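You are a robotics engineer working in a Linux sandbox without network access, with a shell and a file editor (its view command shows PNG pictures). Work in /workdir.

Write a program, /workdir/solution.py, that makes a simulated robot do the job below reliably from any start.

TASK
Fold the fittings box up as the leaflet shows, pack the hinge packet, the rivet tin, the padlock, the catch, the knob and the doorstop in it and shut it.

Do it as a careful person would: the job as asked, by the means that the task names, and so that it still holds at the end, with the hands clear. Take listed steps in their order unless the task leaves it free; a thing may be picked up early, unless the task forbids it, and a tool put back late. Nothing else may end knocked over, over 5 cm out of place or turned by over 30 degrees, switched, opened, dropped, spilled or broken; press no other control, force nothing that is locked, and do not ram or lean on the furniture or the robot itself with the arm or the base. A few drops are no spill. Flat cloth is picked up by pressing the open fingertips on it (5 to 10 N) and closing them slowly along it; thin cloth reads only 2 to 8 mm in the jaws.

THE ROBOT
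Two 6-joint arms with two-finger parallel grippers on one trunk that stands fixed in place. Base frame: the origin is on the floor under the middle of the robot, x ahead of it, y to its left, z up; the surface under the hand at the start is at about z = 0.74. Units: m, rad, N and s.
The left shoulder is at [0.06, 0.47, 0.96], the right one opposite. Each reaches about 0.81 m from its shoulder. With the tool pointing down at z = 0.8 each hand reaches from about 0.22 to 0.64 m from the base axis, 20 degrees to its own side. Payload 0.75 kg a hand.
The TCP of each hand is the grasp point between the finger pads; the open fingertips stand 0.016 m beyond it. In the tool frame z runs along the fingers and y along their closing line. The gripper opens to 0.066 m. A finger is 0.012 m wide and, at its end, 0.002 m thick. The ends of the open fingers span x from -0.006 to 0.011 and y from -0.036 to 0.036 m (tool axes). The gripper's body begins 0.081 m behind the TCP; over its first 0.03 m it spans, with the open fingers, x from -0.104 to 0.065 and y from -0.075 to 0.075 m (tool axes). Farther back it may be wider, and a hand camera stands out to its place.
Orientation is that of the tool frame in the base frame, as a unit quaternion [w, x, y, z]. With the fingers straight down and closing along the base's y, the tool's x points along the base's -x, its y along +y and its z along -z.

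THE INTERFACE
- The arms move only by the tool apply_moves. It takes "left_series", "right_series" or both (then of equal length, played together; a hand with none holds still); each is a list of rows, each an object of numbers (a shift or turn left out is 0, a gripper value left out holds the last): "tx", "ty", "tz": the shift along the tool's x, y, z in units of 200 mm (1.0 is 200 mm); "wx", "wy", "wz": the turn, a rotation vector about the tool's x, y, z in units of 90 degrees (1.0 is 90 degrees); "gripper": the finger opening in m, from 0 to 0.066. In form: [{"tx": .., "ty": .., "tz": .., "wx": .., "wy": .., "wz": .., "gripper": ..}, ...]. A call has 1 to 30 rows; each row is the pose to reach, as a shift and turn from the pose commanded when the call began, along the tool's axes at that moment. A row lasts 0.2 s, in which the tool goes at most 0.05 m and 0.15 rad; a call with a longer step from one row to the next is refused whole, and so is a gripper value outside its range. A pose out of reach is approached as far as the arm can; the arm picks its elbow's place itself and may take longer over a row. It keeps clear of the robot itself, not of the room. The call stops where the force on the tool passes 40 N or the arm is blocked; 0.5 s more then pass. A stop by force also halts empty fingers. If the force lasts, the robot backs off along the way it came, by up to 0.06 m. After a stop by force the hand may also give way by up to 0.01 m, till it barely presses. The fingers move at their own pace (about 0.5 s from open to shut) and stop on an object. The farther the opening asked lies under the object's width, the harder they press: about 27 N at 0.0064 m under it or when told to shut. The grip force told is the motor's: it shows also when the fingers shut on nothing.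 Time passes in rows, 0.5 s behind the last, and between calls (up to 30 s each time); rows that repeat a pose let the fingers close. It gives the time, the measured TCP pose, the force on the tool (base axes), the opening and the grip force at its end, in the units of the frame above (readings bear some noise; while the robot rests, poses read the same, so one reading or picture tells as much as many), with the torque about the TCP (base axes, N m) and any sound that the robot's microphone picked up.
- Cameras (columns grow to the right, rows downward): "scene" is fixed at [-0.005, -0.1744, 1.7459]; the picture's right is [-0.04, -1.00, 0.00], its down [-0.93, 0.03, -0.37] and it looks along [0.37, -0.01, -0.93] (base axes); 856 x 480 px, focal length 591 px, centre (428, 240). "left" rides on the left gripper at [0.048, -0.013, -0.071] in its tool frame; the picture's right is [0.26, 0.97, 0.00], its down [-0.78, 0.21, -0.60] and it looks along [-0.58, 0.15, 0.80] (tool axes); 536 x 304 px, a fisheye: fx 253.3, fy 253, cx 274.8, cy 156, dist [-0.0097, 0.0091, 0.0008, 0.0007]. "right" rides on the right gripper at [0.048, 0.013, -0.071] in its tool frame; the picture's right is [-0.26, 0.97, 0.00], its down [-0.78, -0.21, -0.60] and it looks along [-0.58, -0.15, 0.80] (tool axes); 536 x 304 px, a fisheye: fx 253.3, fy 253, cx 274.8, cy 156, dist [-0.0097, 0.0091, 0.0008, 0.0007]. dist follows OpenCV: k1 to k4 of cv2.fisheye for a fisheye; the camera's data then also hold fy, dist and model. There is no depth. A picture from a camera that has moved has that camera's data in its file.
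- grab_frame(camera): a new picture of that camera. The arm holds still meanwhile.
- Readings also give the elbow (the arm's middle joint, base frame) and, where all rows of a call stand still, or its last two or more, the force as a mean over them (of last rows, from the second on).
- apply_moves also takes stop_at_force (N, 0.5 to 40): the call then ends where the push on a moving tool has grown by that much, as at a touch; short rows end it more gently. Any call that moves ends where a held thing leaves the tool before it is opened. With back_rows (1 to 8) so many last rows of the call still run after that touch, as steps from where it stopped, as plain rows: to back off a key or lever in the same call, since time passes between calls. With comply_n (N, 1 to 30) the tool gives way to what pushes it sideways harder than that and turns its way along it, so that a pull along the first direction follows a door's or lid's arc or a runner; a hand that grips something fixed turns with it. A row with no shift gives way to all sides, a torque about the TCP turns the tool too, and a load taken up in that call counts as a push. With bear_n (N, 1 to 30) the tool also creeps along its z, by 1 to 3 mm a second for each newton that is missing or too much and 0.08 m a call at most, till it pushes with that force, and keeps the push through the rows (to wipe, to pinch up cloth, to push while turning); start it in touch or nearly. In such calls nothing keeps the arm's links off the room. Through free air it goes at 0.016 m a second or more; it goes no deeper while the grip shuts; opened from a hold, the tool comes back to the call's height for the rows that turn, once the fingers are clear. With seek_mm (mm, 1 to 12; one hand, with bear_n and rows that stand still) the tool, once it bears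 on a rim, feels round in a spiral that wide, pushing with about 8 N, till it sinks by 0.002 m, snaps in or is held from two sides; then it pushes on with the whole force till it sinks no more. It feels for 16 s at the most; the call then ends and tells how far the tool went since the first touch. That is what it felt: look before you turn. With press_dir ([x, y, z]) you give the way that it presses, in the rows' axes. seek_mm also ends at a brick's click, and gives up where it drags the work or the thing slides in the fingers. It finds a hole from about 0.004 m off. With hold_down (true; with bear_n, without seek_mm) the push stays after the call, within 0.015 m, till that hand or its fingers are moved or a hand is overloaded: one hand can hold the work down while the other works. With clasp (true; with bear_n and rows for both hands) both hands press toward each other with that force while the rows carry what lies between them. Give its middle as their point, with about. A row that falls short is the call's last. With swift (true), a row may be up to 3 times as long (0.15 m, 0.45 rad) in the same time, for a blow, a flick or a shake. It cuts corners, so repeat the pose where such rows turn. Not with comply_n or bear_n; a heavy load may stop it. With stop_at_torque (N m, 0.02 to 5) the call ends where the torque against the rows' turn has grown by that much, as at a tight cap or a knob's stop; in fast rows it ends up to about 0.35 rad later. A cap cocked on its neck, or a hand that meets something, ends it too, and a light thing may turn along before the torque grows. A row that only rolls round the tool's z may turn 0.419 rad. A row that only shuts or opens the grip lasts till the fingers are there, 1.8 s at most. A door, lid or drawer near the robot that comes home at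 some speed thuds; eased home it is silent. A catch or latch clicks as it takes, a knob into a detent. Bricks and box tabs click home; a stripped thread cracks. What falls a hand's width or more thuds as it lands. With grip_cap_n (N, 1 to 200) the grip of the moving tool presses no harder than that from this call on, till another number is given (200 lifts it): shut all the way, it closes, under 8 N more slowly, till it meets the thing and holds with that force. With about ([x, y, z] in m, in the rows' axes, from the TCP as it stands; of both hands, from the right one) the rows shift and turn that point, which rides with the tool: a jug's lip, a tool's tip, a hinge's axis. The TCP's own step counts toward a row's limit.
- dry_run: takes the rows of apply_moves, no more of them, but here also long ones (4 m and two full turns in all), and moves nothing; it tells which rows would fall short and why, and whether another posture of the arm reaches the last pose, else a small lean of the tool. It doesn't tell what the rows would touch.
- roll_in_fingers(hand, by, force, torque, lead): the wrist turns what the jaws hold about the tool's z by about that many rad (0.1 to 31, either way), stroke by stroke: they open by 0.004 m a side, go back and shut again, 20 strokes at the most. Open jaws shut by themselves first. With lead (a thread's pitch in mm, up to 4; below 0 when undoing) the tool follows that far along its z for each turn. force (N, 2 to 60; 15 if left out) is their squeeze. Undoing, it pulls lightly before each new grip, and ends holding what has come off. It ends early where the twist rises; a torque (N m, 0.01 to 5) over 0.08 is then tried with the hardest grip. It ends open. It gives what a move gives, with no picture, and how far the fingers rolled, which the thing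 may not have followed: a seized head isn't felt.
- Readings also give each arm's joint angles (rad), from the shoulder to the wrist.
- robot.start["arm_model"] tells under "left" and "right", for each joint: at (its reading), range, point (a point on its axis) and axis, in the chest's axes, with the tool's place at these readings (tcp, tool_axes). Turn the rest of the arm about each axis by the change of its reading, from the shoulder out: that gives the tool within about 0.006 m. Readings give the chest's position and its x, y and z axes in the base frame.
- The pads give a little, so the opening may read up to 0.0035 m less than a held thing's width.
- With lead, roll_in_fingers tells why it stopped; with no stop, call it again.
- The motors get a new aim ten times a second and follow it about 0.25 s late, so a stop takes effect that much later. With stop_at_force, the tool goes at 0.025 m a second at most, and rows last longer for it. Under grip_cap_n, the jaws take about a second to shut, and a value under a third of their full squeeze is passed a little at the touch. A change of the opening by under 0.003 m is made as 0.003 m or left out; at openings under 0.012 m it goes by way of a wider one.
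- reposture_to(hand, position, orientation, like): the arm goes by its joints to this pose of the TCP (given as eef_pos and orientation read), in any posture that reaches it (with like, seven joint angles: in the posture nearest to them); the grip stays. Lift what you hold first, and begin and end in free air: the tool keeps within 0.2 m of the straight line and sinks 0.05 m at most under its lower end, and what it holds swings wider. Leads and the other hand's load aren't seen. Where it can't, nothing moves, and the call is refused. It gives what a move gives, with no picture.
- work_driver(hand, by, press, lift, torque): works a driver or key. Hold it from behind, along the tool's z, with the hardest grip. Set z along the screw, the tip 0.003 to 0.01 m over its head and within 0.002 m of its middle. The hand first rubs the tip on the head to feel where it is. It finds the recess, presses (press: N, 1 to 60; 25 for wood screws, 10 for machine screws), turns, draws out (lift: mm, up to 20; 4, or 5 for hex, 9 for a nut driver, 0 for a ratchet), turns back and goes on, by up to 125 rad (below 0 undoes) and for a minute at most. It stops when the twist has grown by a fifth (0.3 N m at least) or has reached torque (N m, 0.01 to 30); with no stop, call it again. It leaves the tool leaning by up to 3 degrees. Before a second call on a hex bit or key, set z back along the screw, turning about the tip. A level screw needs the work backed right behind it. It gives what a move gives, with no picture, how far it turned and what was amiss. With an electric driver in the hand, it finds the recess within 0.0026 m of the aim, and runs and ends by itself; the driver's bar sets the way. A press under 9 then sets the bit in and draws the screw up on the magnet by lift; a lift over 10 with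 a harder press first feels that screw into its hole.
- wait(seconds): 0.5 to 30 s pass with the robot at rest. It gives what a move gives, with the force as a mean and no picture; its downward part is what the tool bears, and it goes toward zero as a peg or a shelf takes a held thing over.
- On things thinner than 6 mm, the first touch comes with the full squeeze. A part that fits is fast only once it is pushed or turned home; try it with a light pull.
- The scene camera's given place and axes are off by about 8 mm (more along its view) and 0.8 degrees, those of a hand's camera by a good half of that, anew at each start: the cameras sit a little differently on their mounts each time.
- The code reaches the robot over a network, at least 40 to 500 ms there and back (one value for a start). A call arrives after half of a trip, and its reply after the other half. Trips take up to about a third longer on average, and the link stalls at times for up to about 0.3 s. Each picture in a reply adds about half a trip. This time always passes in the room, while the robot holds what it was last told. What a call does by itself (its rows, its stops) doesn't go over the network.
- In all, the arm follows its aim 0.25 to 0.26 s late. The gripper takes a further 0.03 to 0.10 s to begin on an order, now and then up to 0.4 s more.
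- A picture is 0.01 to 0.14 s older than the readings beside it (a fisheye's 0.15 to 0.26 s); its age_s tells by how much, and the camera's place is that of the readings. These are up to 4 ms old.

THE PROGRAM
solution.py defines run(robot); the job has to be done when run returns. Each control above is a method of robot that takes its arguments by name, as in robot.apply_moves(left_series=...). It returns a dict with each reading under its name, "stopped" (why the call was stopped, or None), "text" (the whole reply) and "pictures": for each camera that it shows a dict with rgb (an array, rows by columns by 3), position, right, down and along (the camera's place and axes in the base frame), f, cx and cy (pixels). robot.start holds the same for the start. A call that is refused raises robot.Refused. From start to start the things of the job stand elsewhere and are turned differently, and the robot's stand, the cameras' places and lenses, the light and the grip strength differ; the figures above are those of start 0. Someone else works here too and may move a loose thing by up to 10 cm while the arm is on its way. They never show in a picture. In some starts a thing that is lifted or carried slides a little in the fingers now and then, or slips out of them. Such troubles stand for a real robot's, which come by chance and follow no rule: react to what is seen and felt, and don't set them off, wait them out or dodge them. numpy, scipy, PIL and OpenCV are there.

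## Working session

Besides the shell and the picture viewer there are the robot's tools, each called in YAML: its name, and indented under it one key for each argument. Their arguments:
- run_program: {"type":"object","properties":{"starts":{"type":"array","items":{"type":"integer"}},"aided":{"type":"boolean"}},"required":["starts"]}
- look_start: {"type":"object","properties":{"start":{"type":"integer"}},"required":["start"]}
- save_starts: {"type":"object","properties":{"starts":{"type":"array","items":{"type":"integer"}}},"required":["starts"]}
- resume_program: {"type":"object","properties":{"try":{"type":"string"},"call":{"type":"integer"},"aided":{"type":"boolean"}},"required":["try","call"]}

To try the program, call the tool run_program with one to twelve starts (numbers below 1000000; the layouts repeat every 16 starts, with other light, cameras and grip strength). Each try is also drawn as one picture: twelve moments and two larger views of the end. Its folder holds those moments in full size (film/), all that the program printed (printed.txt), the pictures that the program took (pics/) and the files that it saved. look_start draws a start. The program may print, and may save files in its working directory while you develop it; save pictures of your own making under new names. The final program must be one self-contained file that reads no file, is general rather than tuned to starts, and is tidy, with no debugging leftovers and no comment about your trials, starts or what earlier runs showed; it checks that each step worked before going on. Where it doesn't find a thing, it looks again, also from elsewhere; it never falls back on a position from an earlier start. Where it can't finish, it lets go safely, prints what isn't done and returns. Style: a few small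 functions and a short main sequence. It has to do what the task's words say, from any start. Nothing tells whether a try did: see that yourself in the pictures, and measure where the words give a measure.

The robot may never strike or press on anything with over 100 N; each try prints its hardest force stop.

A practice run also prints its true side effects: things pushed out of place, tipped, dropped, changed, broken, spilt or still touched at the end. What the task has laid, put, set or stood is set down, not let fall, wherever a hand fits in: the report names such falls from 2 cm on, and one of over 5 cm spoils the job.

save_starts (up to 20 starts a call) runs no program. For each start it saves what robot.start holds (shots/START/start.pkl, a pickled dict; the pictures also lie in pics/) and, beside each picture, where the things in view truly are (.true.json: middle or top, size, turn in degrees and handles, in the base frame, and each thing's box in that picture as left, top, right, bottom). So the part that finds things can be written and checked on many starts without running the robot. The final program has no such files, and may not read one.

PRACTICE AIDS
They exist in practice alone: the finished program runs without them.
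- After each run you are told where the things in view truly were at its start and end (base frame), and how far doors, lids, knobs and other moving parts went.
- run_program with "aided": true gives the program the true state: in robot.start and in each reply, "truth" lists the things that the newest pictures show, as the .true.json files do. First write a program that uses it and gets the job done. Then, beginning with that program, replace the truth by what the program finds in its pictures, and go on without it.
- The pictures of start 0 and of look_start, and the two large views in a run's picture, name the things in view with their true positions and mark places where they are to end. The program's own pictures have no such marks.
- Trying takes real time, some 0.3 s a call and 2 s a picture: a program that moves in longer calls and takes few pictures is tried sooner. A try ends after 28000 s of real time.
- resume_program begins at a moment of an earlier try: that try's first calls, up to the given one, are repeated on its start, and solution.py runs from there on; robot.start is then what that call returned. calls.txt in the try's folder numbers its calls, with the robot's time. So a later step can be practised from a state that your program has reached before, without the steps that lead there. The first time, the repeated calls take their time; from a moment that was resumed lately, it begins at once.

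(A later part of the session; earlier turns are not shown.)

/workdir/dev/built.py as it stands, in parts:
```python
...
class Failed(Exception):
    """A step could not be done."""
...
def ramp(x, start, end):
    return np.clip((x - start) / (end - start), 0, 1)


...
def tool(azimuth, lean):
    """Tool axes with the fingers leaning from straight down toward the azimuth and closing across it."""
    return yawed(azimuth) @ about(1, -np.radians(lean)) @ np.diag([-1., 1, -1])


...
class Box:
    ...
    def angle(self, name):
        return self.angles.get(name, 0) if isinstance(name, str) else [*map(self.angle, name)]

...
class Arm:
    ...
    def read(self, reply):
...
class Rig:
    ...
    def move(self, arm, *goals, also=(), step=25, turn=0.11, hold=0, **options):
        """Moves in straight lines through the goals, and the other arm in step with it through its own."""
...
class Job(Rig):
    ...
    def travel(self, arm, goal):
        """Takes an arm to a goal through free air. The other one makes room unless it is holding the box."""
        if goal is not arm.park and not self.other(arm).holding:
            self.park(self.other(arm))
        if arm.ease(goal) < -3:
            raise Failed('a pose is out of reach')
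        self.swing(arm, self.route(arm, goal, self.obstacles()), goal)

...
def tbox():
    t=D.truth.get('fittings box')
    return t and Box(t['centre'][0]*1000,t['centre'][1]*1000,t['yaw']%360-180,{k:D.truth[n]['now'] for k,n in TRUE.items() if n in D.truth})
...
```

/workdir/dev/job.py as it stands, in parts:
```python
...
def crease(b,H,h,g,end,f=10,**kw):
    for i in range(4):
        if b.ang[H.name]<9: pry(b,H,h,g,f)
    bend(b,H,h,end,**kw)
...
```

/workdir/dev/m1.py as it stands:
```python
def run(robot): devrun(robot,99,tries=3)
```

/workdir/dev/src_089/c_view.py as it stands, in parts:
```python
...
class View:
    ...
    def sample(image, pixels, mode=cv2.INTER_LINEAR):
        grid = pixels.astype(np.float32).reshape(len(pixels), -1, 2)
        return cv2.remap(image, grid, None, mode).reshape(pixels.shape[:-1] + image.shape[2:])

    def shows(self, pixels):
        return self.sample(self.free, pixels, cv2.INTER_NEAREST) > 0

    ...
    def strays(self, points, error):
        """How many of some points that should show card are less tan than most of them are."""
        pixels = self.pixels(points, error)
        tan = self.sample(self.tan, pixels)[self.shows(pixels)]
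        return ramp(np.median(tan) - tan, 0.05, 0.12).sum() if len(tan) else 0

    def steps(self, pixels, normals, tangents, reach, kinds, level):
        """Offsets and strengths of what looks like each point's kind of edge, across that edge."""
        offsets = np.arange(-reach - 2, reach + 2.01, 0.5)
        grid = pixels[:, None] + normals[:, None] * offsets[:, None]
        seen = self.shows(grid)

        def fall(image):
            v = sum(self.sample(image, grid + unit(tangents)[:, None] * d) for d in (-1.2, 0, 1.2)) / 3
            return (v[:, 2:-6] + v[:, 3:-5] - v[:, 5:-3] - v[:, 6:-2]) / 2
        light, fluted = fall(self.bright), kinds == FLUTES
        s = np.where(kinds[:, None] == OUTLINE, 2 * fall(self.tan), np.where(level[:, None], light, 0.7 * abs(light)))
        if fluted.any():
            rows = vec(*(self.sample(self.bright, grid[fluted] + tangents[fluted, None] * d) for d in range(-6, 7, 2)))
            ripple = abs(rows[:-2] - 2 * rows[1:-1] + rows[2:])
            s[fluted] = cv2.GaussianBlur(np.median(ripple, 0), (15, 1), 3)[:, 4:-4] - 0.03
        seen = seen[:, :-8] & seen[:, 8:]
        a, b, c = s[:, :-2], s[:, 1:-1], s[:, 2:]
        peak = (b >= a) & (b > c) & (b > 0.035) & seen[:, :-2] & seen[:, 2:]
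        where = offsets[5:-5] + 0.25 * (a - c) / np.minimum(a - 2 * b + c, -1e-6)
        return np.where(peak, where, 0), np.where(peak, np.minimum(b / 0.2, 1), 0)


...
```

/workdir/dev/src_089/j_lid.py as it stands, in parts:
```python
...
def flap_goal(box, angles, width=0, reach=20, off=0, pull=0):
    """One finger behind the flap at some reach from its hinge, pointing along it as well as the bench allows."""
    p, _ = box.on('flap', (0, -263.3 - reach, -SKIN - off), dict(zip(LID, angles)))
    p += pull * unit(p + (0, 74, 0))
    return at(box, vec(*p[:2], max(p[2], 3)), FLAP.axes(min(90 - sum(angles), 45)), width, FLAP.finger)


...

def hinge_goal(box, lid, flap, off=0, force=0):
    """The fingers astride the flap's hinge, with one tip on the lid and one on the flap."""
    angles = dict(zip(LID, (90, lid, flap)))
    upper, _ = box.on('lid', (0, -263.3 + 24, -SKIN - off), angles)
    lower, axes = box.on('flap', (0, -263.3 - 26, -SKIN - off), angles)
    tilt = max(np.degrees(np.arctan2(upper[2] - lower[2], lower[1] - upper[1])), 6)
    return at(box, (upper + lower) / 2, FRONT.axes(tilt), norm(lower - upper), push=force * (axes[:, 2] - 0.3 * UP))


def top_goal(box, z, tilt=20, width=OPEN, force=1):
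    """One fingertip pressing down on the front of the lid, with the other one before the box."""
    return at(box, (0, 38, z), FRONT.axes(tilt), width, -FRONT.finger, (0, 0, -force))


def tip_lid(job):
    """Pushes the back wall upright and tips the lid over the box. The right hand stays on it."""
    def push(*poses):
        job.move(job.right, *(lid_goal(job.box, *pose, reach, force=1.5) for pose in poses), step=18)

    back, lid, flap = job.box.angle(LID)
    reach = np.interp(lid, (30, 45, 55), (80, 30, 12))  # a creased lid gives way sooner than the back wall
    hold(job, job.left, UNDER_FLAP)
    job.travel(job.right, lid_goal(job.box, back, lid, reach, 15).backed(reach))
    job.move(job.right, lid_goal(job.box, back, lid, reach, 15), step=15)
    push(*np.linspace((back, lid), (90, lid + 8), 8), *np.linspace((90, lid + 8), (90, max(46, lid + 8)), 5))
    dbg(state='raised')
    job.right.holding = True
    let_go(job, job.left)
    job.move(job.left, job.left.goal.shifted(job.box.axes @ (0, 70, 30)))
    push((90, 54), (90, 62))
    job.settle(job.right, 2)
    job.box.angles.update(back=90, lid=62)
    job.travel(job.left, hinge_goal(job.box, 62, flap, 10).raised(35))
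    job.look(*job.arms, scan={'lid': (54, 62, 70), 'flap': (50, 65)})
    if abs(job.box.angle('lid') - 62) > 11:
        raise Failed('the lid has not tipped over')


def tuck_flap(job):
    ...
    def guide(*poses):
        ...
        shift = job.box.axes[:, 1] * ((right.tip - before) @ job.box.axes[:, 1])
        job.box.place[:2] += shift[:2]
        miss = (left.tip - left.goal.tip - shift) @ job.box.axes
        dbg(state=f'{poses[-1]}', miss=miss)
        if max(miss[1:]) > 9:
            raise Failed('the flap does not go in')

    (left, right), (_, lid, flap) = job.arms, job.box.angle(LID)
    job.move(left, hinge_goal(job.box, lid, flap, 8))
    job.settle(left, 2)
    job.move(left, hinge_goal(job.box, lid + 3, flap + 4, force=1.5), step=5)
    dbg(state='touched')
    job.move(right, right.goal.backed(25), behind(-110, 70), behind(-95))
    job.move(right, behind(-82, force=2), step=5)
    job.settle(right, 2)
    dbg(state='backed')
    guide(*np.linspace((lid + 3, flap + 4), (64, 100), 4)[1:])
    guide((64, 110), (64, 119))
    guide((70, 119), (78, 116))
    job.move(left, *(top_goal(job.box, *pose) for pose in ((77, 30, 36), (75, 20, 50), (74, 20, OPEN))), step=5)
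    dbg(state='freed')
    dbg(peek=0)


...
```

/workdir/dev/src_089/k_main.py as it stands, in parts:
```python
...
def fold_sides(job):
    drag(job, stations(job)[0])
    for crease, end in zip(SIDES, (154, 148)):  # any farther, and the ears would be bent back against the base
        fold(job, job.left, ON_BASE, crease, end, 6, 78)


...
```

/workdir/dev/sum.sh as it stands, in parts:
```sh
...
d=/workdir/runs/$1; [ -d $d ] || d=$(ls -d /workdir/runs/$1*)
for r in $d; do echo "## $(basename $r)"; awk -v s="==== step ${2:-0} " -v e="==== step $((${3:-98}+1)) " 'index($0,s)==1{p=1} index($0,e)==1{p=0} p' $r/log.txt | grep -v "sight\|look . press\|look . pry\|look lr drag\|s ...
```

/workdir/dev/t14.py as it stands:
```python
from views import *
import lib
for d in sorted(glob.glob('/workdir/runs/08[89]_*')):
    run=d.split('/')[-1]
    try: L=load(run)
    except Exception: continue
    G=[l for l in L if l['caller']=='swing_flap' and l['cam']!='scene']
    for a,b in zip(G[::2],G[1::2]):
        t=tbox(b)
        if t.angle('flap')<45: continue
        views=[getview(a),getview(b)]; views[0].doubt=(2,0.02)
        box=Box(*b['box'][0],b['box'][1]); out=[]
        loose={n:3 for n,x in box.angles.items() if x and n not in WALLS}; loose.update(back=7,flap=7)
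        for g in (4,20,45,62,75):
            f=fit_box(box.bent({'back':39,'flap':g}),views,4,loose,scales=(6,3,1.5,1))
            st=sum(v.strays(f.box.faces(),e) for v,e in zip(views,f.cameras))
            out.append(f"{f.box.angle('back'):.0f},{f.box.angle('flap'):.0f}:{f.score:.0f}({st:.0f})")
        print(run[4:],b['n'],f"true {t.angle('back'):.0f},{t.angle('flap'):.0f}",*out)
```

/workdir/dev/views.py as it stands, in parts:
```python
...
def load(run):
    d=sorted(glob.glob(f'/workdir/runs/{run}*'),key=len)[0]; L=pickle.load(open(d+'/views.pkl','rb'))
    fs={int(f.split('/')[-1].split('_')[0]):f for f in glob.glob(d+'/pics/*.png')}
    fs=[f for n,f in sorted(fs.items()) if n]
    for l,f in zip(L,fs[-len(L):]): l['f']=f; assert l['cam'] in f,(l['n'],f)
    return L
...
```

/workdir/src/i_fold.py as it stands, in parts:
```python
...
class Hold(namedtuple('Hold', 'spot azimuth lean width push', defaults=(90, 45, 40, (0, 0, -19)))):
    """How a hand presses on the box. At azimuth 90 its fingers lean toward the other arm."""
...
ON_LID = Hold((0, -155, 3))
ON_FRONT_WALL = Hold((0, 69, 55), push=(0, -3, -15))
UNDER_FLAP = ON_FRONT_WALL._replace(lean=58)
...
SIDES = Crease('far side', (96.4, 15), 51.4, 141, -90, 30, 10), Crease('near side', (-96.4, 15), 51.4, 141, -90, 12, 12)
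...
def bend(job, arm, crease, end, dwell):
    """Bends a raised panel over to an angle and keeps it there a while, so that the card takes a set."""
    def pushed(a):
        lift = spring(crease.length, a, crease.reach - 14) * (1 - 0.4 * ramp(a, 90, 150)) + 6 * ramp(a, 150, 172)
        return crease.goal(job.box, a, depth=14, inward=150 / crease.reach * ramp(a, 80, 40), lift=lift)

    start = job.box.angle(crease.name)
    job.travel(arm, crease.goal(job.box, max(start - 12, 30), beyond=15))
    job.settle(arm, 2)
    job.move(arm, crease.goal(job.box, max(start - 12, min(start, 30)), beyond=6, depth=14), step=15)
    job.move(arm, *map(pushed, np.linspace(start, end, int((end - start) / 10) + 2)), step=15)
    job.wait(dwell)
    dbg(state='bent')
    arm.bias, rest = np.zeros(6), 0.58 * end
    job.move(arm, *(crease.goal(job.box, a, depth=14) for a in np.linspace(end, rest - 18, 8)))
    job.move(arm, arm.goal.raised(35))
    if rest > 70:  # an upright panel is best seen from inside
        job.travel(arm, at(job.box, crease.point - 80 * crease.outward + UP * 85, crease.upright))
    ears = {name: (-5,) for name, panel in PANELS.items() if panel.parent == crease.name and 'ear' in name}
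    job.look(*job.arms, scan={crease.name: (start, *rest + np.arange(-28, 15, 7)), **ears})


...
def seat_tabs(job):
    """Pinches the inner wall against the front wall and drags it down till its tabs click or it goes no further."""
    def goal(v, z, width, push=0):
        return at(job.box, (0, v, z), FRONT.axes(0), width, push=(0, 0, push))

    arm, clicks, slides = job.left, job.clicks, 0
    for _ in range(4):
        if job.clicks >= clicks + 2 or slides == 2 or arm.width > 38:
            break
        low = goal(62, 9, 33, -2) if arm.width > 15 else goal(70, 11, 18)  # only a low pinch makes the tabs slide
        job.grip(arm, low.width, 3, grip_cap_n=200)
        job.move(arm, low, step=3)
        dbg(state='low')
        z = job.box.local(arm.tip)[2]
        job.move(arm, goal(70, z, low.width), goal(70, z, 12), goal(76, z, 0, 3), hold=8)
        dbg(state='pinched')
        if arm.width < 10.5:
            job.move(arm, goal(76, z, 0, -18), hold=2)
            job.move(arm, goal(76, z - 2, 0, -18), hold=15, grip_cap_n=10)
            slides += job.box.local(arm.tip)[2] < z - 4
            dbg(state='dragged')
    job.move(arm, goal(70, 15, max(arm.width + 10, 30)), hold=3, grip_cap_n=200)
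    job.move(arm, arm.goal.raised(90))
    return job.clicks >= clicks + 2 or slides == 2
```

```bash
cd /workdir; python3 - <<'E'
p='src/j_lid.py'; s=open(p).read()
s=s.replace('''def hinge_goal(box, lid, flap, off=0, force=0):
    """The fingers astride the flap's hinge, with one tip on the lid and one on the flap."""''','''def hinge_goal(box, lid, flap, reach=26, off=0, force=0):
    """The fingers astride the flap's hinge, with one tip on the lid and one at some reach down the flap."""''')
s=s.replace("(0, -263.3 - 26, -SKIN - off)","(0, -263.3 - reach, -SKIN - off)")
s=s.replace("axes[:, 2] - 0.3 * UP","axes[:, 2] - 0.6 * UP")
s=s.replace("hinge_goal(job.box, 62, flap, 10)","hinge_goal(job.box, 62, flap, off=10)").replace("hinge_goal(job.box, lid, flap, 8)","hinge_goal(job.box, lid, flap, off=8)")
s=s.replace('''    guide((70, 119), (78, 116))
    job.move(left, *(top_goal(job.box, *pose) for pose in ((77, 30, 36), (75, 20, 50), (74, 20, OPEN))), step=5)
    dbg(state='freed')
    dbg(peek=0)
''','''    guide((70, 119), (77, 117))
    guide((79, 115, 22), (81, 112, 18))
    job.move(left, *(top_goal(job.box, 72, *pose) for pose in ((22, 34), (14, 50), (20, OPEN))), step=5)
    dbg(state='freed')
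''')
s=s.replace('''    dbg(state='pinched')
    return lifted
''','''    dbg(state='pinched')
    if arm.width < 0.8:
        raise Failed('the flap is not in the fingers')
    return lifted
''')
open(p,'w').write(s)
p='src/i_fold.py'; s=open(p).read()
s=s.replace("ON_FRONT_WALL = Hold((0, 69, 55)","ON_FRONT_WALL = Hold((0, 70.5, 55)")
s=s.replace('''    if rest > 70:  # an upright panel is best seen from inside
        job.travel(arm, at(job.box, crease.point - 80 * crease.outward + UP * 85, crease.upright))
''','''    if crease in SIDES:  # an upright wall is best seen from inside
        job.move(arm, at(job.box, crease.point - 80 * crease.outward + (0, 25, 85), tool(-90, 30)))
''')
open(p,'w').write(s)
p='src/k_main.py'; s=open(p).read()
s=s.replace("(154, 148)","(157, 148)")
open(p,'w').write(s)
E
grep -h "FAILED\|  force" runs/089_*/log.txt | grep -v "not found\|out of reach" | sed -E 's/ +/ /g; s/the force on the tool passed its limit at/FORCE/; s/ \(the readings are from after the stop\)//; s/; the commanded pose is now the measured one//' | cut -c1-200; dev/sum.sh 089_start82 2 2 | sed -n 6,22p; grep -h "state lean" runs/089_start8[24]/log.txt | cut -c1-170 | sed -n '4,6p;22,27p'
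```

```text
163 t349 FAILED stopped in row 3 (right hand): FORCE 40 N ['fold_sides:1822', 'fold:1462', 'pry:1417', 'move:854', 'play:839'] l[-120 22 4]e[0 0 0]w66F[0 0 0] r[-2 2 6]e[0 0 0]w40F[-1 -1 2]
258 t608 FAILED no way is clear ['fold_front_ears:1826', 'drag:1349', 'press:1299', 'travel:1031', 'park:1039', 'travel:1034', 'route:904'] l[-18 1 87]e[-1 -4 -1]w66F[-6 6 3] r[-5 -5 16]e[ -2 -5 -16]w
421 t948 FAILED stopped in row 1 (right hand): FORCE 40 N ['lift_flap:1855', 'fold:1462', 'pry:1417', 'move:854', 'play:839'] l[ 1 -161 7]e[0 0 0]w40F[-7 8 2] r[ 8 -281 6]e[0 0 0]w66F[2 2 2]
549 t1231 FAILED the back wall does not stay up ['fold_back:1862'] l[-10 33 39]e[-11 5 -19]w40F[0 0 2] r[ 3 -298 187]e[ 2 -1 1]w36F[ 1 2 -7]
 force 171 left [ 31. -12. 3.] pry
 force 198 right [22. 20. 18.] pry
115 t222 FAILED stopped in row 8 (left hand): FORCE 40 N (hand on the other arm) ['fold_sides:1822', 'fold:1464', 'bend:1448', 'travel:1034', 'swing:917', 'play:839'] l[-78 5 108]e[0 0 0]w65F[ 2 -3 -2
524 t1077 FAILED the flap does not stay bent ['fold_flap:1875'] l[-4 71 82]e[ 0 1 -1]w40F[ 0 0 -7] r[ 9 -194 199]e[1 1 2]w36F[ 2 1 -5]
504 t994 FAILED the flap does not stay bent ['fold_flap:1875'] l[ 3 69 83]e[1 0 0]w40F[-1 -1 -8] r[ 5 -194 198]e[-1 1 0]w36F[ 3 4 -5]
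 force 143 left [ 30. -13. 5.] pry
 force 170 right [21. 18. 19.] pry
593 t1095 FAILED stopped in row 3 (right hand): the held thing left the tool ['pack_all:1882', 'pack:1266', 'carry:1224', 'set_down:1199', 'move:854', 'play:839'] r[ 144 -296 45]e[0 0 0]w0F[-4 0 -1]
 force 216 right [23. 19. 17.] pry
 force 182 right [22. 19. 18.] pry
343 t738 FAILED the tabs do not click ['lock_front:1843'] l[ 24 54 115]e[ 1 -2 9]w31F[ 0 -1 -8] r[ 3 -61 6]e[-4 2 1]w66F[ 0 3 19]
370 t830 FAILED stopped in row 10 (left hand): FORCE 40 N ['lock_front:1839', 'roll_wall:1556', 'move:854', 'play:839'] l[10 44 61]e[0 0 0]w48F[-4 4 2] r[ 5 -61 6]e[0 0 0]w66F[-1 -2 3]
396 t918 FAILED stopped in row 7 (left hand): FORCE 40 N ['lock_front:1839', 'roll_wall:1556', 'move:854', 'play:839'] l[ 8 62 60]e[0 0 0]w45F[ 2 -4 4] r[ 4 -61 6]e[0 0 0]w66F[-3 -3 2]
187 t397 FAILED stopped in row 4 (right hand): FORCE 40 N ['fold_sides:1822', 'fold:1462', 'pry:1417', 'move:854', 'play:839'] l[-115 14 5]e[0 0 0]w66F[-3 6 0] r[ 2 -3 7]e[0 0 0]w40F[-4 -4 2]
 force 236 right [22. 19. 16.] pry
764 t1422 FAILED the lid does not stay shut ['shut:1895'] r[ -58 -204 95]e[-1 0 -1]w66F[-5 -8 1]
 force 142 left [ 31. -12. 2.] pry
183 t379 FAILED stopped in row 3 (right hand): FORCE 40 N ['fold_sides:1822', 'fold:1462', 'pry:1417', 'move:854', 'play:839'] l[-111 14 7]e[0 0 0]w66F[-1 4 0] r[4 2 6]e[0 0 0]w40F[-1 -2 0]
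 force 235 right [23. 19. 18.] pry
162 t356 state pried [420 72 1] fs=41 l[103 9 42]e[-7 1 8]w66F[25 -7 1] r[ 3 -3 7]e[-1 0 0]w41F[ 0 6 23]
172 t375 state bent [419 71 1] fs=138 ffe=-7 fbe=-7 l[58 9 36]e[4 3 8]w30F[11 -4 5] r[ 3 -3 6]e[-2 -1 0]w39F[ 2 6 21]
178 t382 look lr bend 0.51 [421 67 1] [ 2.1 -4. -0.5] fs=81/81 ffe=-5/-1 fbe=-1/-1
186 t395 state lean0.5 [417 68 1] fs=81 l[-117 13 4]e[-6 2 -1]w66F[-12 7 19] r[ 2 -2 6]e[-2 -2 0]w38F[ 0 1 22]
187 t397 FAILED stopped in row 4 (right hand): FORCE 40 N ['fold_sides:1822', 'fold:1462', 'pry:1417', 'move:854', 'play:839'] l[-115 14 5]e[0 0 0]w66F[-3 6 0] r[ 2 -3 7]e[0 0 0]w40F[-4 -4 2]
196 t418 look S review 0.57 [413 63 1] [ 1.7 -2.7 0.2]
205 t441 look S inspect 0.56 [413 64 1] [ 1.6 -2.4 0.2] ns=2/0
234 t496 state lean0.5 [416 71 1] fs=81 l[-114 10 5]e[-3 0 0]w66F[-14 11 15] r[ 2 -1 6]e[-1 -1 0]w39F[ 9 8 19]
235 t497 state lean0.8 [415 70 1] fs=81 l[-113 10 5]e[0 0 0]w66F[-16 7 14] r[ 1 -1 6]e[-2 -1 0]w38F[18 18 17]
 force 236 right [22. 19. 16.] pry
236 t498 state lean1 [415 69 0] fs=81 l[-113 9 5]e[ 0 -1 0]w66F[-18 7 16] r[ 0 -1 6]e[-1 -1 0]w38F[22 19 16]
238 t504 state pried [417 66 0] fs=81 ns=30 l[-108 9 31]e[ 1 -3 -2]w66F[-16 2 -3] r[-1 0 6]e[ 0 -3 0]w38F[14 11 19]
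246 t520 state bent [417 66 0] fs=80 ns=145 nfe=-24 nbe=-24 l[-47 8 34]e[ 4 -1 4]w30F[-6 6 11] r[ 1 -1 6]e[ 1 -4 0]w40F[ 3 4 24]
252 t528 look lr bend 0.45 [418 63 0] [ 1.3 -3.3 0.2] ns=86/85 nfe=-5/-9 nbe=-5/-9
186 t395 state lean0.5 [417  68   1] fs=81 l[-117   13    4]e[-6  2 -1]w66F[-12   7  19] r[ 2 -2  6]e[-2 -2  0]w38F[ 0  1 22]
234 t496 state lean0.5 [416  71   1] fs=81 l[-114   10    5]e[-3  0  0]w66F[-14  11  15] r[ 2 -1  6]e[-1 -1  0]w39F[ 9  8 19]
235 t497 state lean0.8 [415  70   1] fs=81 l[-113   10    5]e[0 0 0]w66F[-16   7  14] r[ 1 -1  6]e[-2 -1  0]w38F[18 18 17]
444 t838 state lean1 [384  14   0] T=81 I=98 nbe=-9 l[  -1 -161    6]e[0 0 0]w39F[ 11 -11  17] r[   3 -283    5]e[0 0 0]w66F[ -5 -18  22]
156 t331 state lean0.5 [422  60   1] l[121  17   6]e[1 2 0]w66F[19 -7  7] r[3 2 6]e[ 0 -1  0]w39F[-6  1 22]
157 t332 state lean0.8 [422  60   1] l[119  18   7]e[-3  1  0]w66F[17 -5  7] r[3 2 6]e[0 0 0]w40F[ 9 17 20]
158 t334 state lean1 [421  60   1] l[118  19   7]e[-1  0  1]w66F[26 -9  4] r[4 3 6]e[0 0 0]w41F[-8  0 25]
182 t377 state lean0.5 [418  59   2] fs=81 l[-113   14    6]e[-4 -1  1]w66F[-15  10  14] r[3 2 5]e[-2 -1  0]w38F[ 0  0 22]
233 t482 state lean0.5 [417  67   0] fs=81 l[-113   16    6]e[-4  0  1]w66F[-16  13  20] r[0 4 5]e[-2 -2  0]w38F[ 5  5 20]
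```

```bash
cd /workdir/dev; sleep 200; cat ../tmp/t15?.log; pgrep -f t15.py; cat > t16.py <<'E'
import pickle,numpy as np,collections
O=sum((pickle.load(open(f'/workdir/tmp/st{k}.pkl','rb')) for k in (0,1)),[])
print(len(O),len({o['run'] for o in O}))
def pick(o,k,w):
    sc=lambda r:r['base']-w*r['st'][k]
    R=o['R']
    if len(R)>3: R=sorted(R,key=lambda r:-sc(r[0]))[:3]
    f=max((r[1] for r in R),key=sc)
    return np.abs(np.array(f['angles'])-o['true']).max()
for k in range(6):
    for w in (0.3,0.8,1.5):
        e=np.array([pick(o,k,w) for o in O]); bad=collections.Counter(o['caller'] for o,x in zip(O,e) if x>15)
        print(k,w,'mean',np.minimum(e,20).mean().round(2),'>8',(e>8).sum(),'>15',(e>15).sum(),dict(bad))
e=np.array([pick(o,0,0) for o in O]); print('none',(e>8).sum(),(e>15).sum())
E
python3 t16.py
```

```text
416 23
0 0.3 mean 6.31 >8 116 >15 100 {'swing_flap': 15, 'dbg': 3, 'bend': 15, 'fold_ear': 67}
0 0.8 mean 6.44 >8 119 >15 104 {'swing_flap': 17, 'dbg': 5, 'bend': 15, 'fold_ear': 67}
0 1.5 mean 6.55 >8 122 >15 107 {'swing_flap': 19, 'dbg': 6, 'bend': 15, 'fold_ear': 67}
1 0.3 mean 6.33 >8 117 >15 100 {'swing_flap': 15, 'dbg': 3, 'bend': 15, 'fold_ear': 67}
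1 0.8 mean 6.38 >8 118 >15 102 {'swing_flap': 15, 'dbg': 5, 'bend': 15, 'fold_ear': 67}
1 1.5 mean 6.48 >8 119 >15 103 {'swing_flap': 14, 'dbg': 7, 'bend': 15, 'fold_ear': 67}
2 0.3 mean 6.31 >8 116 >15 100 {'swing_flap': 15, 'dbg': 3, 'bend': 15, 'fold_ear': 67}
2 0.8 mean 6.4 >8 118 >15 103 {'swing_flap': 15, 'dbg': 6, 'bend': 15, 'fold_ear': 67}
2 1.5 mean 6.4 >8 118 >15 102 {'swing_flap': 14, 'dbg': 6, 'bend': 15, 'fold_ear': 67}
3 0.3 mean 6.31 >8 116 >15 100 {'swing_flap': 15, 'dbg': 3, 'bend': 15, 'fold_ear': 67}
3 0.8 mean 6.37 >8 118 >15 102 {'swing_flap': 15, 'dbg': 5, 'bend': 15, 'fold_ear': 67}
3 1.5 mean 6.4 >8 118 >15 102 {'swing_flap': 14, 'dbg': 6, 'bend': 15, 'fold_ear': 67}
4 0.3 mean 6.31 >8 116 >15 100 {'swing_flap': 15, 'dbg': 3, 'bend': 15, 'fold_ear': 67}
4 0.8 mean 6.37 >8 118 >15 102 {'swing_flap': 15, 'dbg': 5, 'bend': 15, 'fold_ear': 67}
4 1.5 mean 6.4 >8 118 >15 102 {'swing_flap': 14, 'dbg': 6, 'bend': 15, 'fold_ear': 67}
5 0.3 mean 6.34 >8 117 >15 100 {'swing_flap': 15, 'dbg': 3, 'bend': 15, 'fold_ear': 67}
5 0.8 mean 6.43 >8 120 >15 103 {'swing_flap': 15, 'dbg': 6, 'bend': 15, 'fold_ear': 67}
5 1.5 mean 6.48 >8 121 >15 104 {'swing_flap': 15, 'dbg': 6, 'bend': 15, 'fold_ear': 67, 'measure_wing': 1}
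none 120 102
```

```bash
cd /workdir/dev; python3 - <<'E'
s=open('t16.py').read()
s=s.replace("def pick(","""from views import load,tbox
C={}
for o in O:
    L=C.setdefault(o['run'],None) or load(o['run']); C[o['run']]=L
    nx=[l for l in L if l['cam']=='scene' and l['n']>o['n']]
    o['alt']=tbox(nx[0]).angle(o['names']) if nx else o['true']
O=[o for o in O if o['caller']!='dbg']
def pick(""")
s=s.replace("return np.abs(np.array(f['angles'])-o['true']).max()","o['got']=f['angles']; return np.minimum(abs(np.array(f['angles'])-o['true']),abs(np.array(f['angles'])-o['alt'])).max()")
s+="""
for o in O:
    if pick(o,4,0.8)>12 or pick(o,0,0.8)>12: print(o['run'],o['n'],o['caller'],o['names'][:2],np.round(o['true']),np.round(o['alt']),*[(pick(o,*a),np.round(o['got']))[1] for a in ((0,0.8),(4,0.8),(4,0.3),(0,0))])
"""
open('t16.py','w').write(s)
E
python3 t16.py | cut -c1-200
```

```text
416 23
0 0.3 mean 5.94 >8 111 >15 83 {'bend': 15, 'fold_ear': 67, 'swing_flap': 1}
0 0.8 mean 6.01 >8 112 >15 85 {'swing_flap': 3, 'bend': 15, 'fold_ear': 67}
0 1.5 mean 6.07 >8 114 >15 86 {'swing_flap': 4, 'bend': 15, 'fold_ear': 67}
1 0.3 mean 5.96 >8 112 >15 83 {'bend': 15, 'fold_ear': 67, 'swing_flap': 1}
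1 0.8 mean 5.95 >8 111 >15 83 {'bend': 15, 'fold_ear': 67, 'swing_flap': 1}
1 1.5 mean 5.96 >8 110 >15 82 {'bend': 15, 'fold_ear': 67}
2 0.3 mean 5.94 >8 111 >15 83 {'bend': 15, 'fold_ear': 67, 'swing_flap': 1}
2 0.8 mean 5.94 >8 111 >15 83 {'bend': 15, 'fold_ear': 67, 'swing_flap': 1}
2 1.5 mean 5.92 >8 110 >15 82 {'bend': 15, 'fold_ear': 67}
3 0.3 mean 5.94 >8 111 >15 83 {'bend': 15, 'fold_ear': 67, 'swing_flap': 1}
3 0.8 mean 5.94 >8 111 >15 83 {'bend': 15, 'fold_ear': 67, 'swing_flap': 1}
3 1.5 mean 5.92 >8 110 >15 82 {'bend': 15, 'fold_ear': 67}
4 0.3 mean 5.94 >8 111 >15 83 {'bend': 15, 'fold_ear': 67, 'swing_flap': 1}
4 0.8 mean 5.94 >8 111 >15 83 {'bend': 15, 'fold_ear': 67, 'swing_flap': 1}
4 1.5 mean 5.92 >8 110 >15 82 {'bend': 15, 'fold_ear': 67}
5 0.3 mean 5.97 >8 112 >15 83 {'bend': 15, 'fold_ear': 67, 'swing_flap': 1}
5 0.8 mean 5.96 >8 112 >15 83 {'bend': 15, 'fold_ear': 67, 'swing_flap': 1}
5 1.5 mean 6.0 >8 113 >15 84 {'bend': 15, 'fold_ear': 67, 'measure_wing': 1, 'swing_flap': 1}
none 115 85
089_start84 496 swing_flap ['back', 'flap'] [-0. 11.] [54. 12.] [41. 10.] [41. 10.] [41. 10.] [41. 10.]
089_start82 504 swing_flap ['back', 'flap'] [-0. 14.] [51. 14.] [39. 13.] [39. 13.] [39. 13.] [39. 13.]
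089_start78 418 swing_flap ['back', 'flap'] [-0. 14.] [51. 14.] [39. 13.] [39. 13.] [39. 13.] [39. 13.]
089_start78 503 swing_flap ['back', 'flap'] [39. 61.] [41. 61.] [ 37. -17.] [40. 72.] [40. 72.] [40. 72.]
089_start76 403 swing_flap ['back', 'flap'] [-0. 10.] [53. 11.] [40. 10.] [40.  9.] [40.  9.] [40.  9.]
089_start76 495 swing_flap ['back', 'flap'] [39. 60.] [39. 60.] [36. 72.] [36. 72.] [36. 72.] [36. 72.]
089_start72 592 swing_flap ['back', 'flap'] [-1. 14.] [52. 14.] [39. 11.] [39. 11.] [39. 11.] [39. 11.]
088_start73 160 bend ['far side', 'far front ear'] [ 91. -36. -36.] [ 91. -36. -36.] [91. -5. -3.] [91. -5. -3.] [91. -5. -3.] [91. -5. -3.]
088_start73 186 bend ['near side', 'near front ear'] [ 87. -18. -18.] [ 87. -18. -18.] [88. -5. -5.] [88. -5. -5.] [88. -5. -5.] [88. -5. -5.]
088_start73 235 fold_ear ['far front ear'] [-36.] [-36.] [-2.] [-2.] [-2.] [-2.]
088_start73 245 fold_ear ['far front ear'] [-36.] [-36.] [-2.] [-2.] [-2.] [-2.]
088_start73 256 fold_ear ['far front ear'] [-36.] [-36.] [-2.] [-2.] [-2.] [-2.]
088_start73 292 fold_ear ['far front ear'] [-36.] [-36.] [-2.] [-2.] [-2.] [-2.]
088_start73 303 fold_ear ['far front ear'] [-36.] [-36.] [-2.] [-2.] [-2.] [-2.]
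088_start73 313 fold_ear ['far front ear'] [-36.] [-36.] [-2.] [-2.] [-2.] [-2.]
088_start73 347 fold_ear ['far front ear'] [-36.] [-36.] [-3.] [-3.] [-3.] [-3.]
088_start73 358 fold_ear ['far front ear'] [-36.] [-36.] [-3.] [-3.] [-3.] [-3.]
088_start73 368 fold_ear ['far front ear'] [-36.] [-36.] [-2.] [-2.] [-2.] [-2.]
088_start71 179 bend ['far side', 'far front ear'] [ 93. -40. -40.] [ 93. -40. -40.] [93. -6. -0.] [93. -6. -0.] [93. -6. -0.] [93. -6. -1.]
088_start71 255 bend ['near side', 'near front ear'] [ 90. -27. -27.] [ 90. -27. -27.] [90. -5. -5.] [90. -5. -5.] [90. -5. -5.] [90. -5. -5.]
088_start71 290 fold_ear ['near front ear'] [-25.] [-27.] [-1.] [-1.] [-1.] [58.]
088_start71 299 fold_ear ['near front ear'] [-27.] [-27.] [-5.] [-5.] [-5.] [-5.]
088_start71 309 fold_ear ['near front ear'] [-27.] [-27.] [3.] [3.] [3.] [3.]
088_start71 341 fold_ear ['near front ear'] [-27.] [-27.] [3.] [3.] [3.] [65.]
088_start71 350 fold_ear ['near front ear'] [-27.] [-27.] [3.] [3.] [3.] [3.]
088_start71 359 fold_ear ['near front ear'] [-27.] [-27.] [3.] [3.] [3.] [3.]
088_start71 392 fold_ear ['near front ear'] [-27.] [-27.] [3.] [3.] [3.] [3.]
088_start71 401 fold_ear ['near front ear'] [-27.] [-27.] [3.] [3.] [3.] [3.]
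088_start71 410 fold_ear ['near front ear'] [-27.] [-27.] [-4.] [-4.] [-4.] [-4.]
088_start69 186 bend ['far side', 'far front ear'] [ 91. -36. -36.] [ 91. -36. -36.] [91. -5. -1.] [91. -5. -1.] [91. -5. -1.] [91. -5. -1.]
088_start69 259 fold_ear ['far front ear'] [-36.] [-36.] [-2.] [-2.] [-2.] [-2.]
088_start69 268 fold_ear ['far front ear'] [-36.] [-36.] [-2.] [-2.] [-2.] [-2.]
088_start69 280 fold_ear ['far front ear'] [-36.] [-36.] [-2.] [-2.] [-2.] [-2.]
088_start69 314 fold_ear ['far front ear'] [-36.] [-36.] [-3.] [-3.] [-3.] [-3.]
088_start69 324 fold_ear ['far front ear'] [-36.] [-36.] [79.] [79.] [-2.] [-2.]
088_start69 507 fold_ear ['far back ear'] [-33.] [-33.] [3.] [3.] [3.] [3.]
088_start69 518 fold_ear ['far back ear'] [-33.] [-33.] [3.] [3.] [3.] [3.]
088_start69 528 fold_ear ['far back ear'] [-33.] [-33.] [3.] [3.] [3.] [3.]
088_start69 564 fold_ear ['far back ear'] [-33.] [-33.] [0.] [0.] [0.] [0.]
088_start69 573 fold_ear ['far back ear'] [-33.] [-33.] [3.] [3.] [3.] [3.]
088_start69 582 fold_ear ['far back ear'] [-33.] [-33.] [7.] [7.] [7.] [7.]
088_start69 636 fold_ear ['far back ear'] [-33.] [-33.] [1.] [1.] [1.] [1.]
088_start69 648 fold_ear ['far back ear'] [-33.] [-33.] [3.] [3.] [3.] [3.]
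088_start69 657 fold_ear ['far back ear'] [-33.] [-33.] [7.] [7.] [7.] [7.]
088_start67 166 bend ['far side', 'far front ear'] [ 92. -37. -37.] [ 92. -37. -37.] [ 93. -26.  -1.] [ 93. -26.  -1.] [ 93. -26.  -1.] [ 93. -26.  -1.]
088_start67 420 fold_ear ['far back ear'] [-37.] [-37.] [0.] [0.] [0.] [0.]
088_start67 430 fold_ear ['far back ear'] [-37.] [-37.] [0.] [0.] [0.] [0.]
088_start67 442 fold_ear ['far back ear'] [-37.] [-37.] [0.] [0.] [0.] [0.]
088_start65 176 bend ['far side', 'far front ear'] [ 91. -36. -36.] [ 90. -36. -36.] [92. -6. -1.] [92. -6. -1.] [92. -6. -1.] [ 92. -10.  -0.]
088_start65 201 bend ['near side', 'near front ear'] [ 88. -22. -22.] [ 88. -22. -22.] [89. -5. -5.] [89. -5. -5.] [89. -5. -5.] [89. -5. -5.]
088_start65 273 fold_ear ['far front ear'] [-36.] [-36.] [-2.] [-2.] [-2.] [-2.]
088_start65 283 fold_ear ['far front ear'] [-36.] [-36.] [-2.] [-2.] [-2.] [-2.]
088_start65 292 fold_ear ['far front ear'] [-36.] [-36.] [-2.] [-2.] [-2.] [-2.]
088_start65 326 fold_ear ['far front ear'] [-36.] [-36.] [-2.] [-2.] [-2.] [-2.]
088_start65 337 fold_ear ['far front ear'] [-36.] [-36.] [-2.] [-2.] [-2.] [-2.]
088_start65 347 fold_ear ['far front ear'] [-36.] [-36.] [-2.] [-2.] [-2.] [-2.]
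089_start79 461 swing_flap ['back', 'flap'] [-0. 14.] [52. 14.] [39. 13.] [39. 13.] [39. 13.] [39. 13.]
089_start77 434 swing_flap ['back', 'flap'] [-0. 14.] [52. 14.] [39. 15.] [39. 13.] [39. 13.] [39. 13.]
089_start77 523 swing_flap ['back', 'flap'] [40. 63.] [38. 63.] [ 38. -27.] [40. 78.] [40. 78.] [40. 78.]
089_start77 565 swing_flap ['back', 'flap'] [38. 61.] [34. 61.] [18. 71.] [32. 61.] [32. 61.] [32. 61.]
089_start75 508 swing_flap ['back', 'flap'] [-0. 16.] [53. 16.] [39. 13.] [39. 13.] [39. 13.] [39. 13.]
089_start63 475 swing_flap ['back', 'flap'] [-0. 13.] [52. 13.] [40. 12.] [40. 12.] [40. 12.] [40. 12.]
088_start74 204 bend ['far side', 'far front ear'] [ 88. -19. -19.] [ 87. -19. -19.] [ 87.  -5. -13.] [ 87.  -5. -13.] [ 87.  -5. -13.] [ 87.  -5. -13.]
088_start74 230 bend ['near side', 'near front ear'] [ 89. -24. -24.] [ 89. -24. -24.] [90. -5. -5.] [90. -5. -5.] [90. -5. -5.] [90. -5. -5.]
088_start72 169 bend ['far side', 'far front ear'] [ 93. -39. -39.] [ 92. -39. -38.] [ 92.  -5. -13.] [ 92.  -5. -13.] [ 92.  -5. -13.] [ 92.  -5. -13.]
088_start72 197 bend ['near side', 'near front ear'] [ 89. -23. -23.] [ 89. -23. -23.] [90. -5. -5.] [90. -5. -5.] [90. -5. -5.] [90. -5. -5.]
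088_start70 164 bend ['far side', 'far front ear'] [ 91. -35. -35.] [ 91. -35. -35.] [ 91.  -5. -10.] [ 91.  -5. -10.] [ 91.  -5. -10.] [ 91.  -5. -10.]
088_start70 189 bend ['near side', 'near front ear'] [ 89. -24. -24.] [ 89. -24. -24.] [90. -5. -5.] [90. -5. -5.] [90. -5. -5.] [90. -5. -5.]
088_start70 252 fold_ear ['near front ear'] [-24.] [-24.] [65.] [65.] [65.] [65.]
088_start70 262 fold_ear ['far front ear'] [-35.] [-35.] [-2.] [-2.] [-2.] [-2.]
088_start70 272 fold_ear ['far front ear'] [-35.] [-35.] [-2.] [-2.] [-2.] [-2.]
088_start70 281 fold_ear ['far front ear'] [-35.] [-35.] [-2.] [-2.] [-2.] [-2.]
088_start70 314 fold_ear ['far front ear'] [-35.] [-35.] [-2.] [-2.] [-2.] [-2.]
088_start70 323 fold_ear ['far front ear'] [-35.] [-35.] [-2.] [-2.] [-2.] [-2.]
088_start70 334 fold_ear ['far front ear'] [-35.] [-35.] [-2.] [-2.] [-2.] [-2.]
088_start68 203 bend ['near side', 'near front ear'] [ 89. -24. -24.] [ 89. -24. -24.] [91. -5. -5.] [91. -5. -5.] [91. -5. -5.] [44. -5. -5.]
088_start68 239 fold_ear ['near front ear'] [-24.] [-25.] [-2.] [-2.] [-2.] [-2.]
088_start68 248 fold_ear ['near front ear'] [-25.] [-25.] [-7.] [-7.] [-7.] [-7.]
088_start68 257 fold_ear ['near front ear'] [-25.] [-25.] [-8.] [-8.] [-8.] [-8.]
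088_start68 290 fold_ear ['near front ear'] [-25.] [-25.] [-2.] [-2.] [-2.] [-2.]
088_start68 301 fold_ear ['near front ear'] [-25.] [-25.] [3.] [3.] [3.] [3.]
088_start68 310 fold_ear ['near front ear'] [-25.] [-25.] [3.] [3.] [3.] [3.]
088_start68 343 fold_ear ['near front ear'] [-25.] [-25.] [3.] [3.] [3.] [3.]
088_start68 352 fold_ear ['near front ear'] [-25.] [-24.] [3.] [3.] [3.] [74.]
088_start68 361 fold_ear ['near front ear'] [-24.] [-24.] [3.] [3.] [3.] [84.]
088_start66 182 bend ['far side', 'far front ear'] [ 93. -40. -40.] [ 93. -40. -40.] [ 93.  -5. -15.] [ 93.  -5. -15.] [ 93.  -5. -15.] [ 93.  -5. -15.]
088_start66 206 bend ['near side', 'near front ear'] [ 88. -19. -19.] [ 88. -19. -19.] [89. -5. -5.] [89. -5. -5.] [89. -5. -5.] [89. -5. -5.]
088_start66 251 fold_ear ['far front ear'] [-40.] [-40.] [88.] [88.] [88.] [-2.]
088_start66 424 fold_ear ['far back ear'] [-39.] [-39.] [2.] [2.] [2.] [2.]
088_start66 433 fold_ear ['far back ear'] [-39.] [-39.] [6.] [6.] [6.] [6.]
088_start66 442 fold_ear ['far back ear'] [-39.] [-39.] [5.] [5.] [5.] [5.]
088_start66 498 fold_ear ['far back ear'] [-39.] [-39.] [2.] [2.] [2.] [2.]
088_start66 508 fold_ear ['far back ear'] [-39.] [-39.] [6.] [6.] [6.] [6.]
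088_start66 517 fold_ear ['far back ear'] [-39.] [-39.] [7.] [7.] [7.] [7.]
088_start66 578 swing_flap ['back', 'flap'] [-1. 13.] [52. 14.] [40. 12.] [40. 12.] [40. 12.] [40. 12.]
088_start64 200 bend ['far side', 'far front ear'] [ 88. -23. -23.] [ 87. -23. -23.] [88. -5. -9.] [88. -5. -9.] [88. -5. -9.] [88. -5. -9.]
088_start64 271 fold_ear ['far front ear'] [-22.] [-22.] [-3.] [-3.] [-3.] [-3.]
088_start64 281 fold_ear ['far front ear'] [-22.] [-22.] [-3.] [-3.] [-3.] [-3.]
088_start64 290 fold_ear ['far front ear'] [-22.] [-22.] [-3.] [-3.] [-3.] [-3.]
088_start64 555 swing_flap ['back', 'flap'] [-0. 16.] [51. 16.] [38. 14.] [38. 14.] [38. 14.] [38. 14.]
```

```bash
cd /workdir; python3 - <<'E'
p='src/c_view.py'; s=open(p).read()
old=s[s.index('        """How many of some points that should'):s.index("    def steps(")]
new='''        """How many of some points that should show card are less tan than the well lit ones among them."""
        pixels = self.pixels(points, error)
        bright, tan, _ = self.sample(self.colour, pixels)[self.shows(pixels)].T
        return ramp(np.median(tan[bright >= np.median(bright)]) - tan, 0.05, 0.12).sum() if len(tan) else 0

'''
s=s.replace(old,new); open(p,'w').write(s)
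E
python3 dev/build.py dev/m1.py; cp -r src dev/src_090; cd dev; python3 t14.py | head -3
```

```text
start64 638 true 38,64 41,27:118(44) 40,36:128(40) 39,52:194(40) 39,67:228(6) 39,67:228(6)
start66 666 true 40,63 42,21:98(46) 41,36:108(41) 40,57:173(41) 40,70:205(9) 40,71:208(8)
start67 569 true 39,63 42,17:93(45) 41,29:104(42) 40,37:149(52) 39,71:192(6) 39,69:190(5)
```

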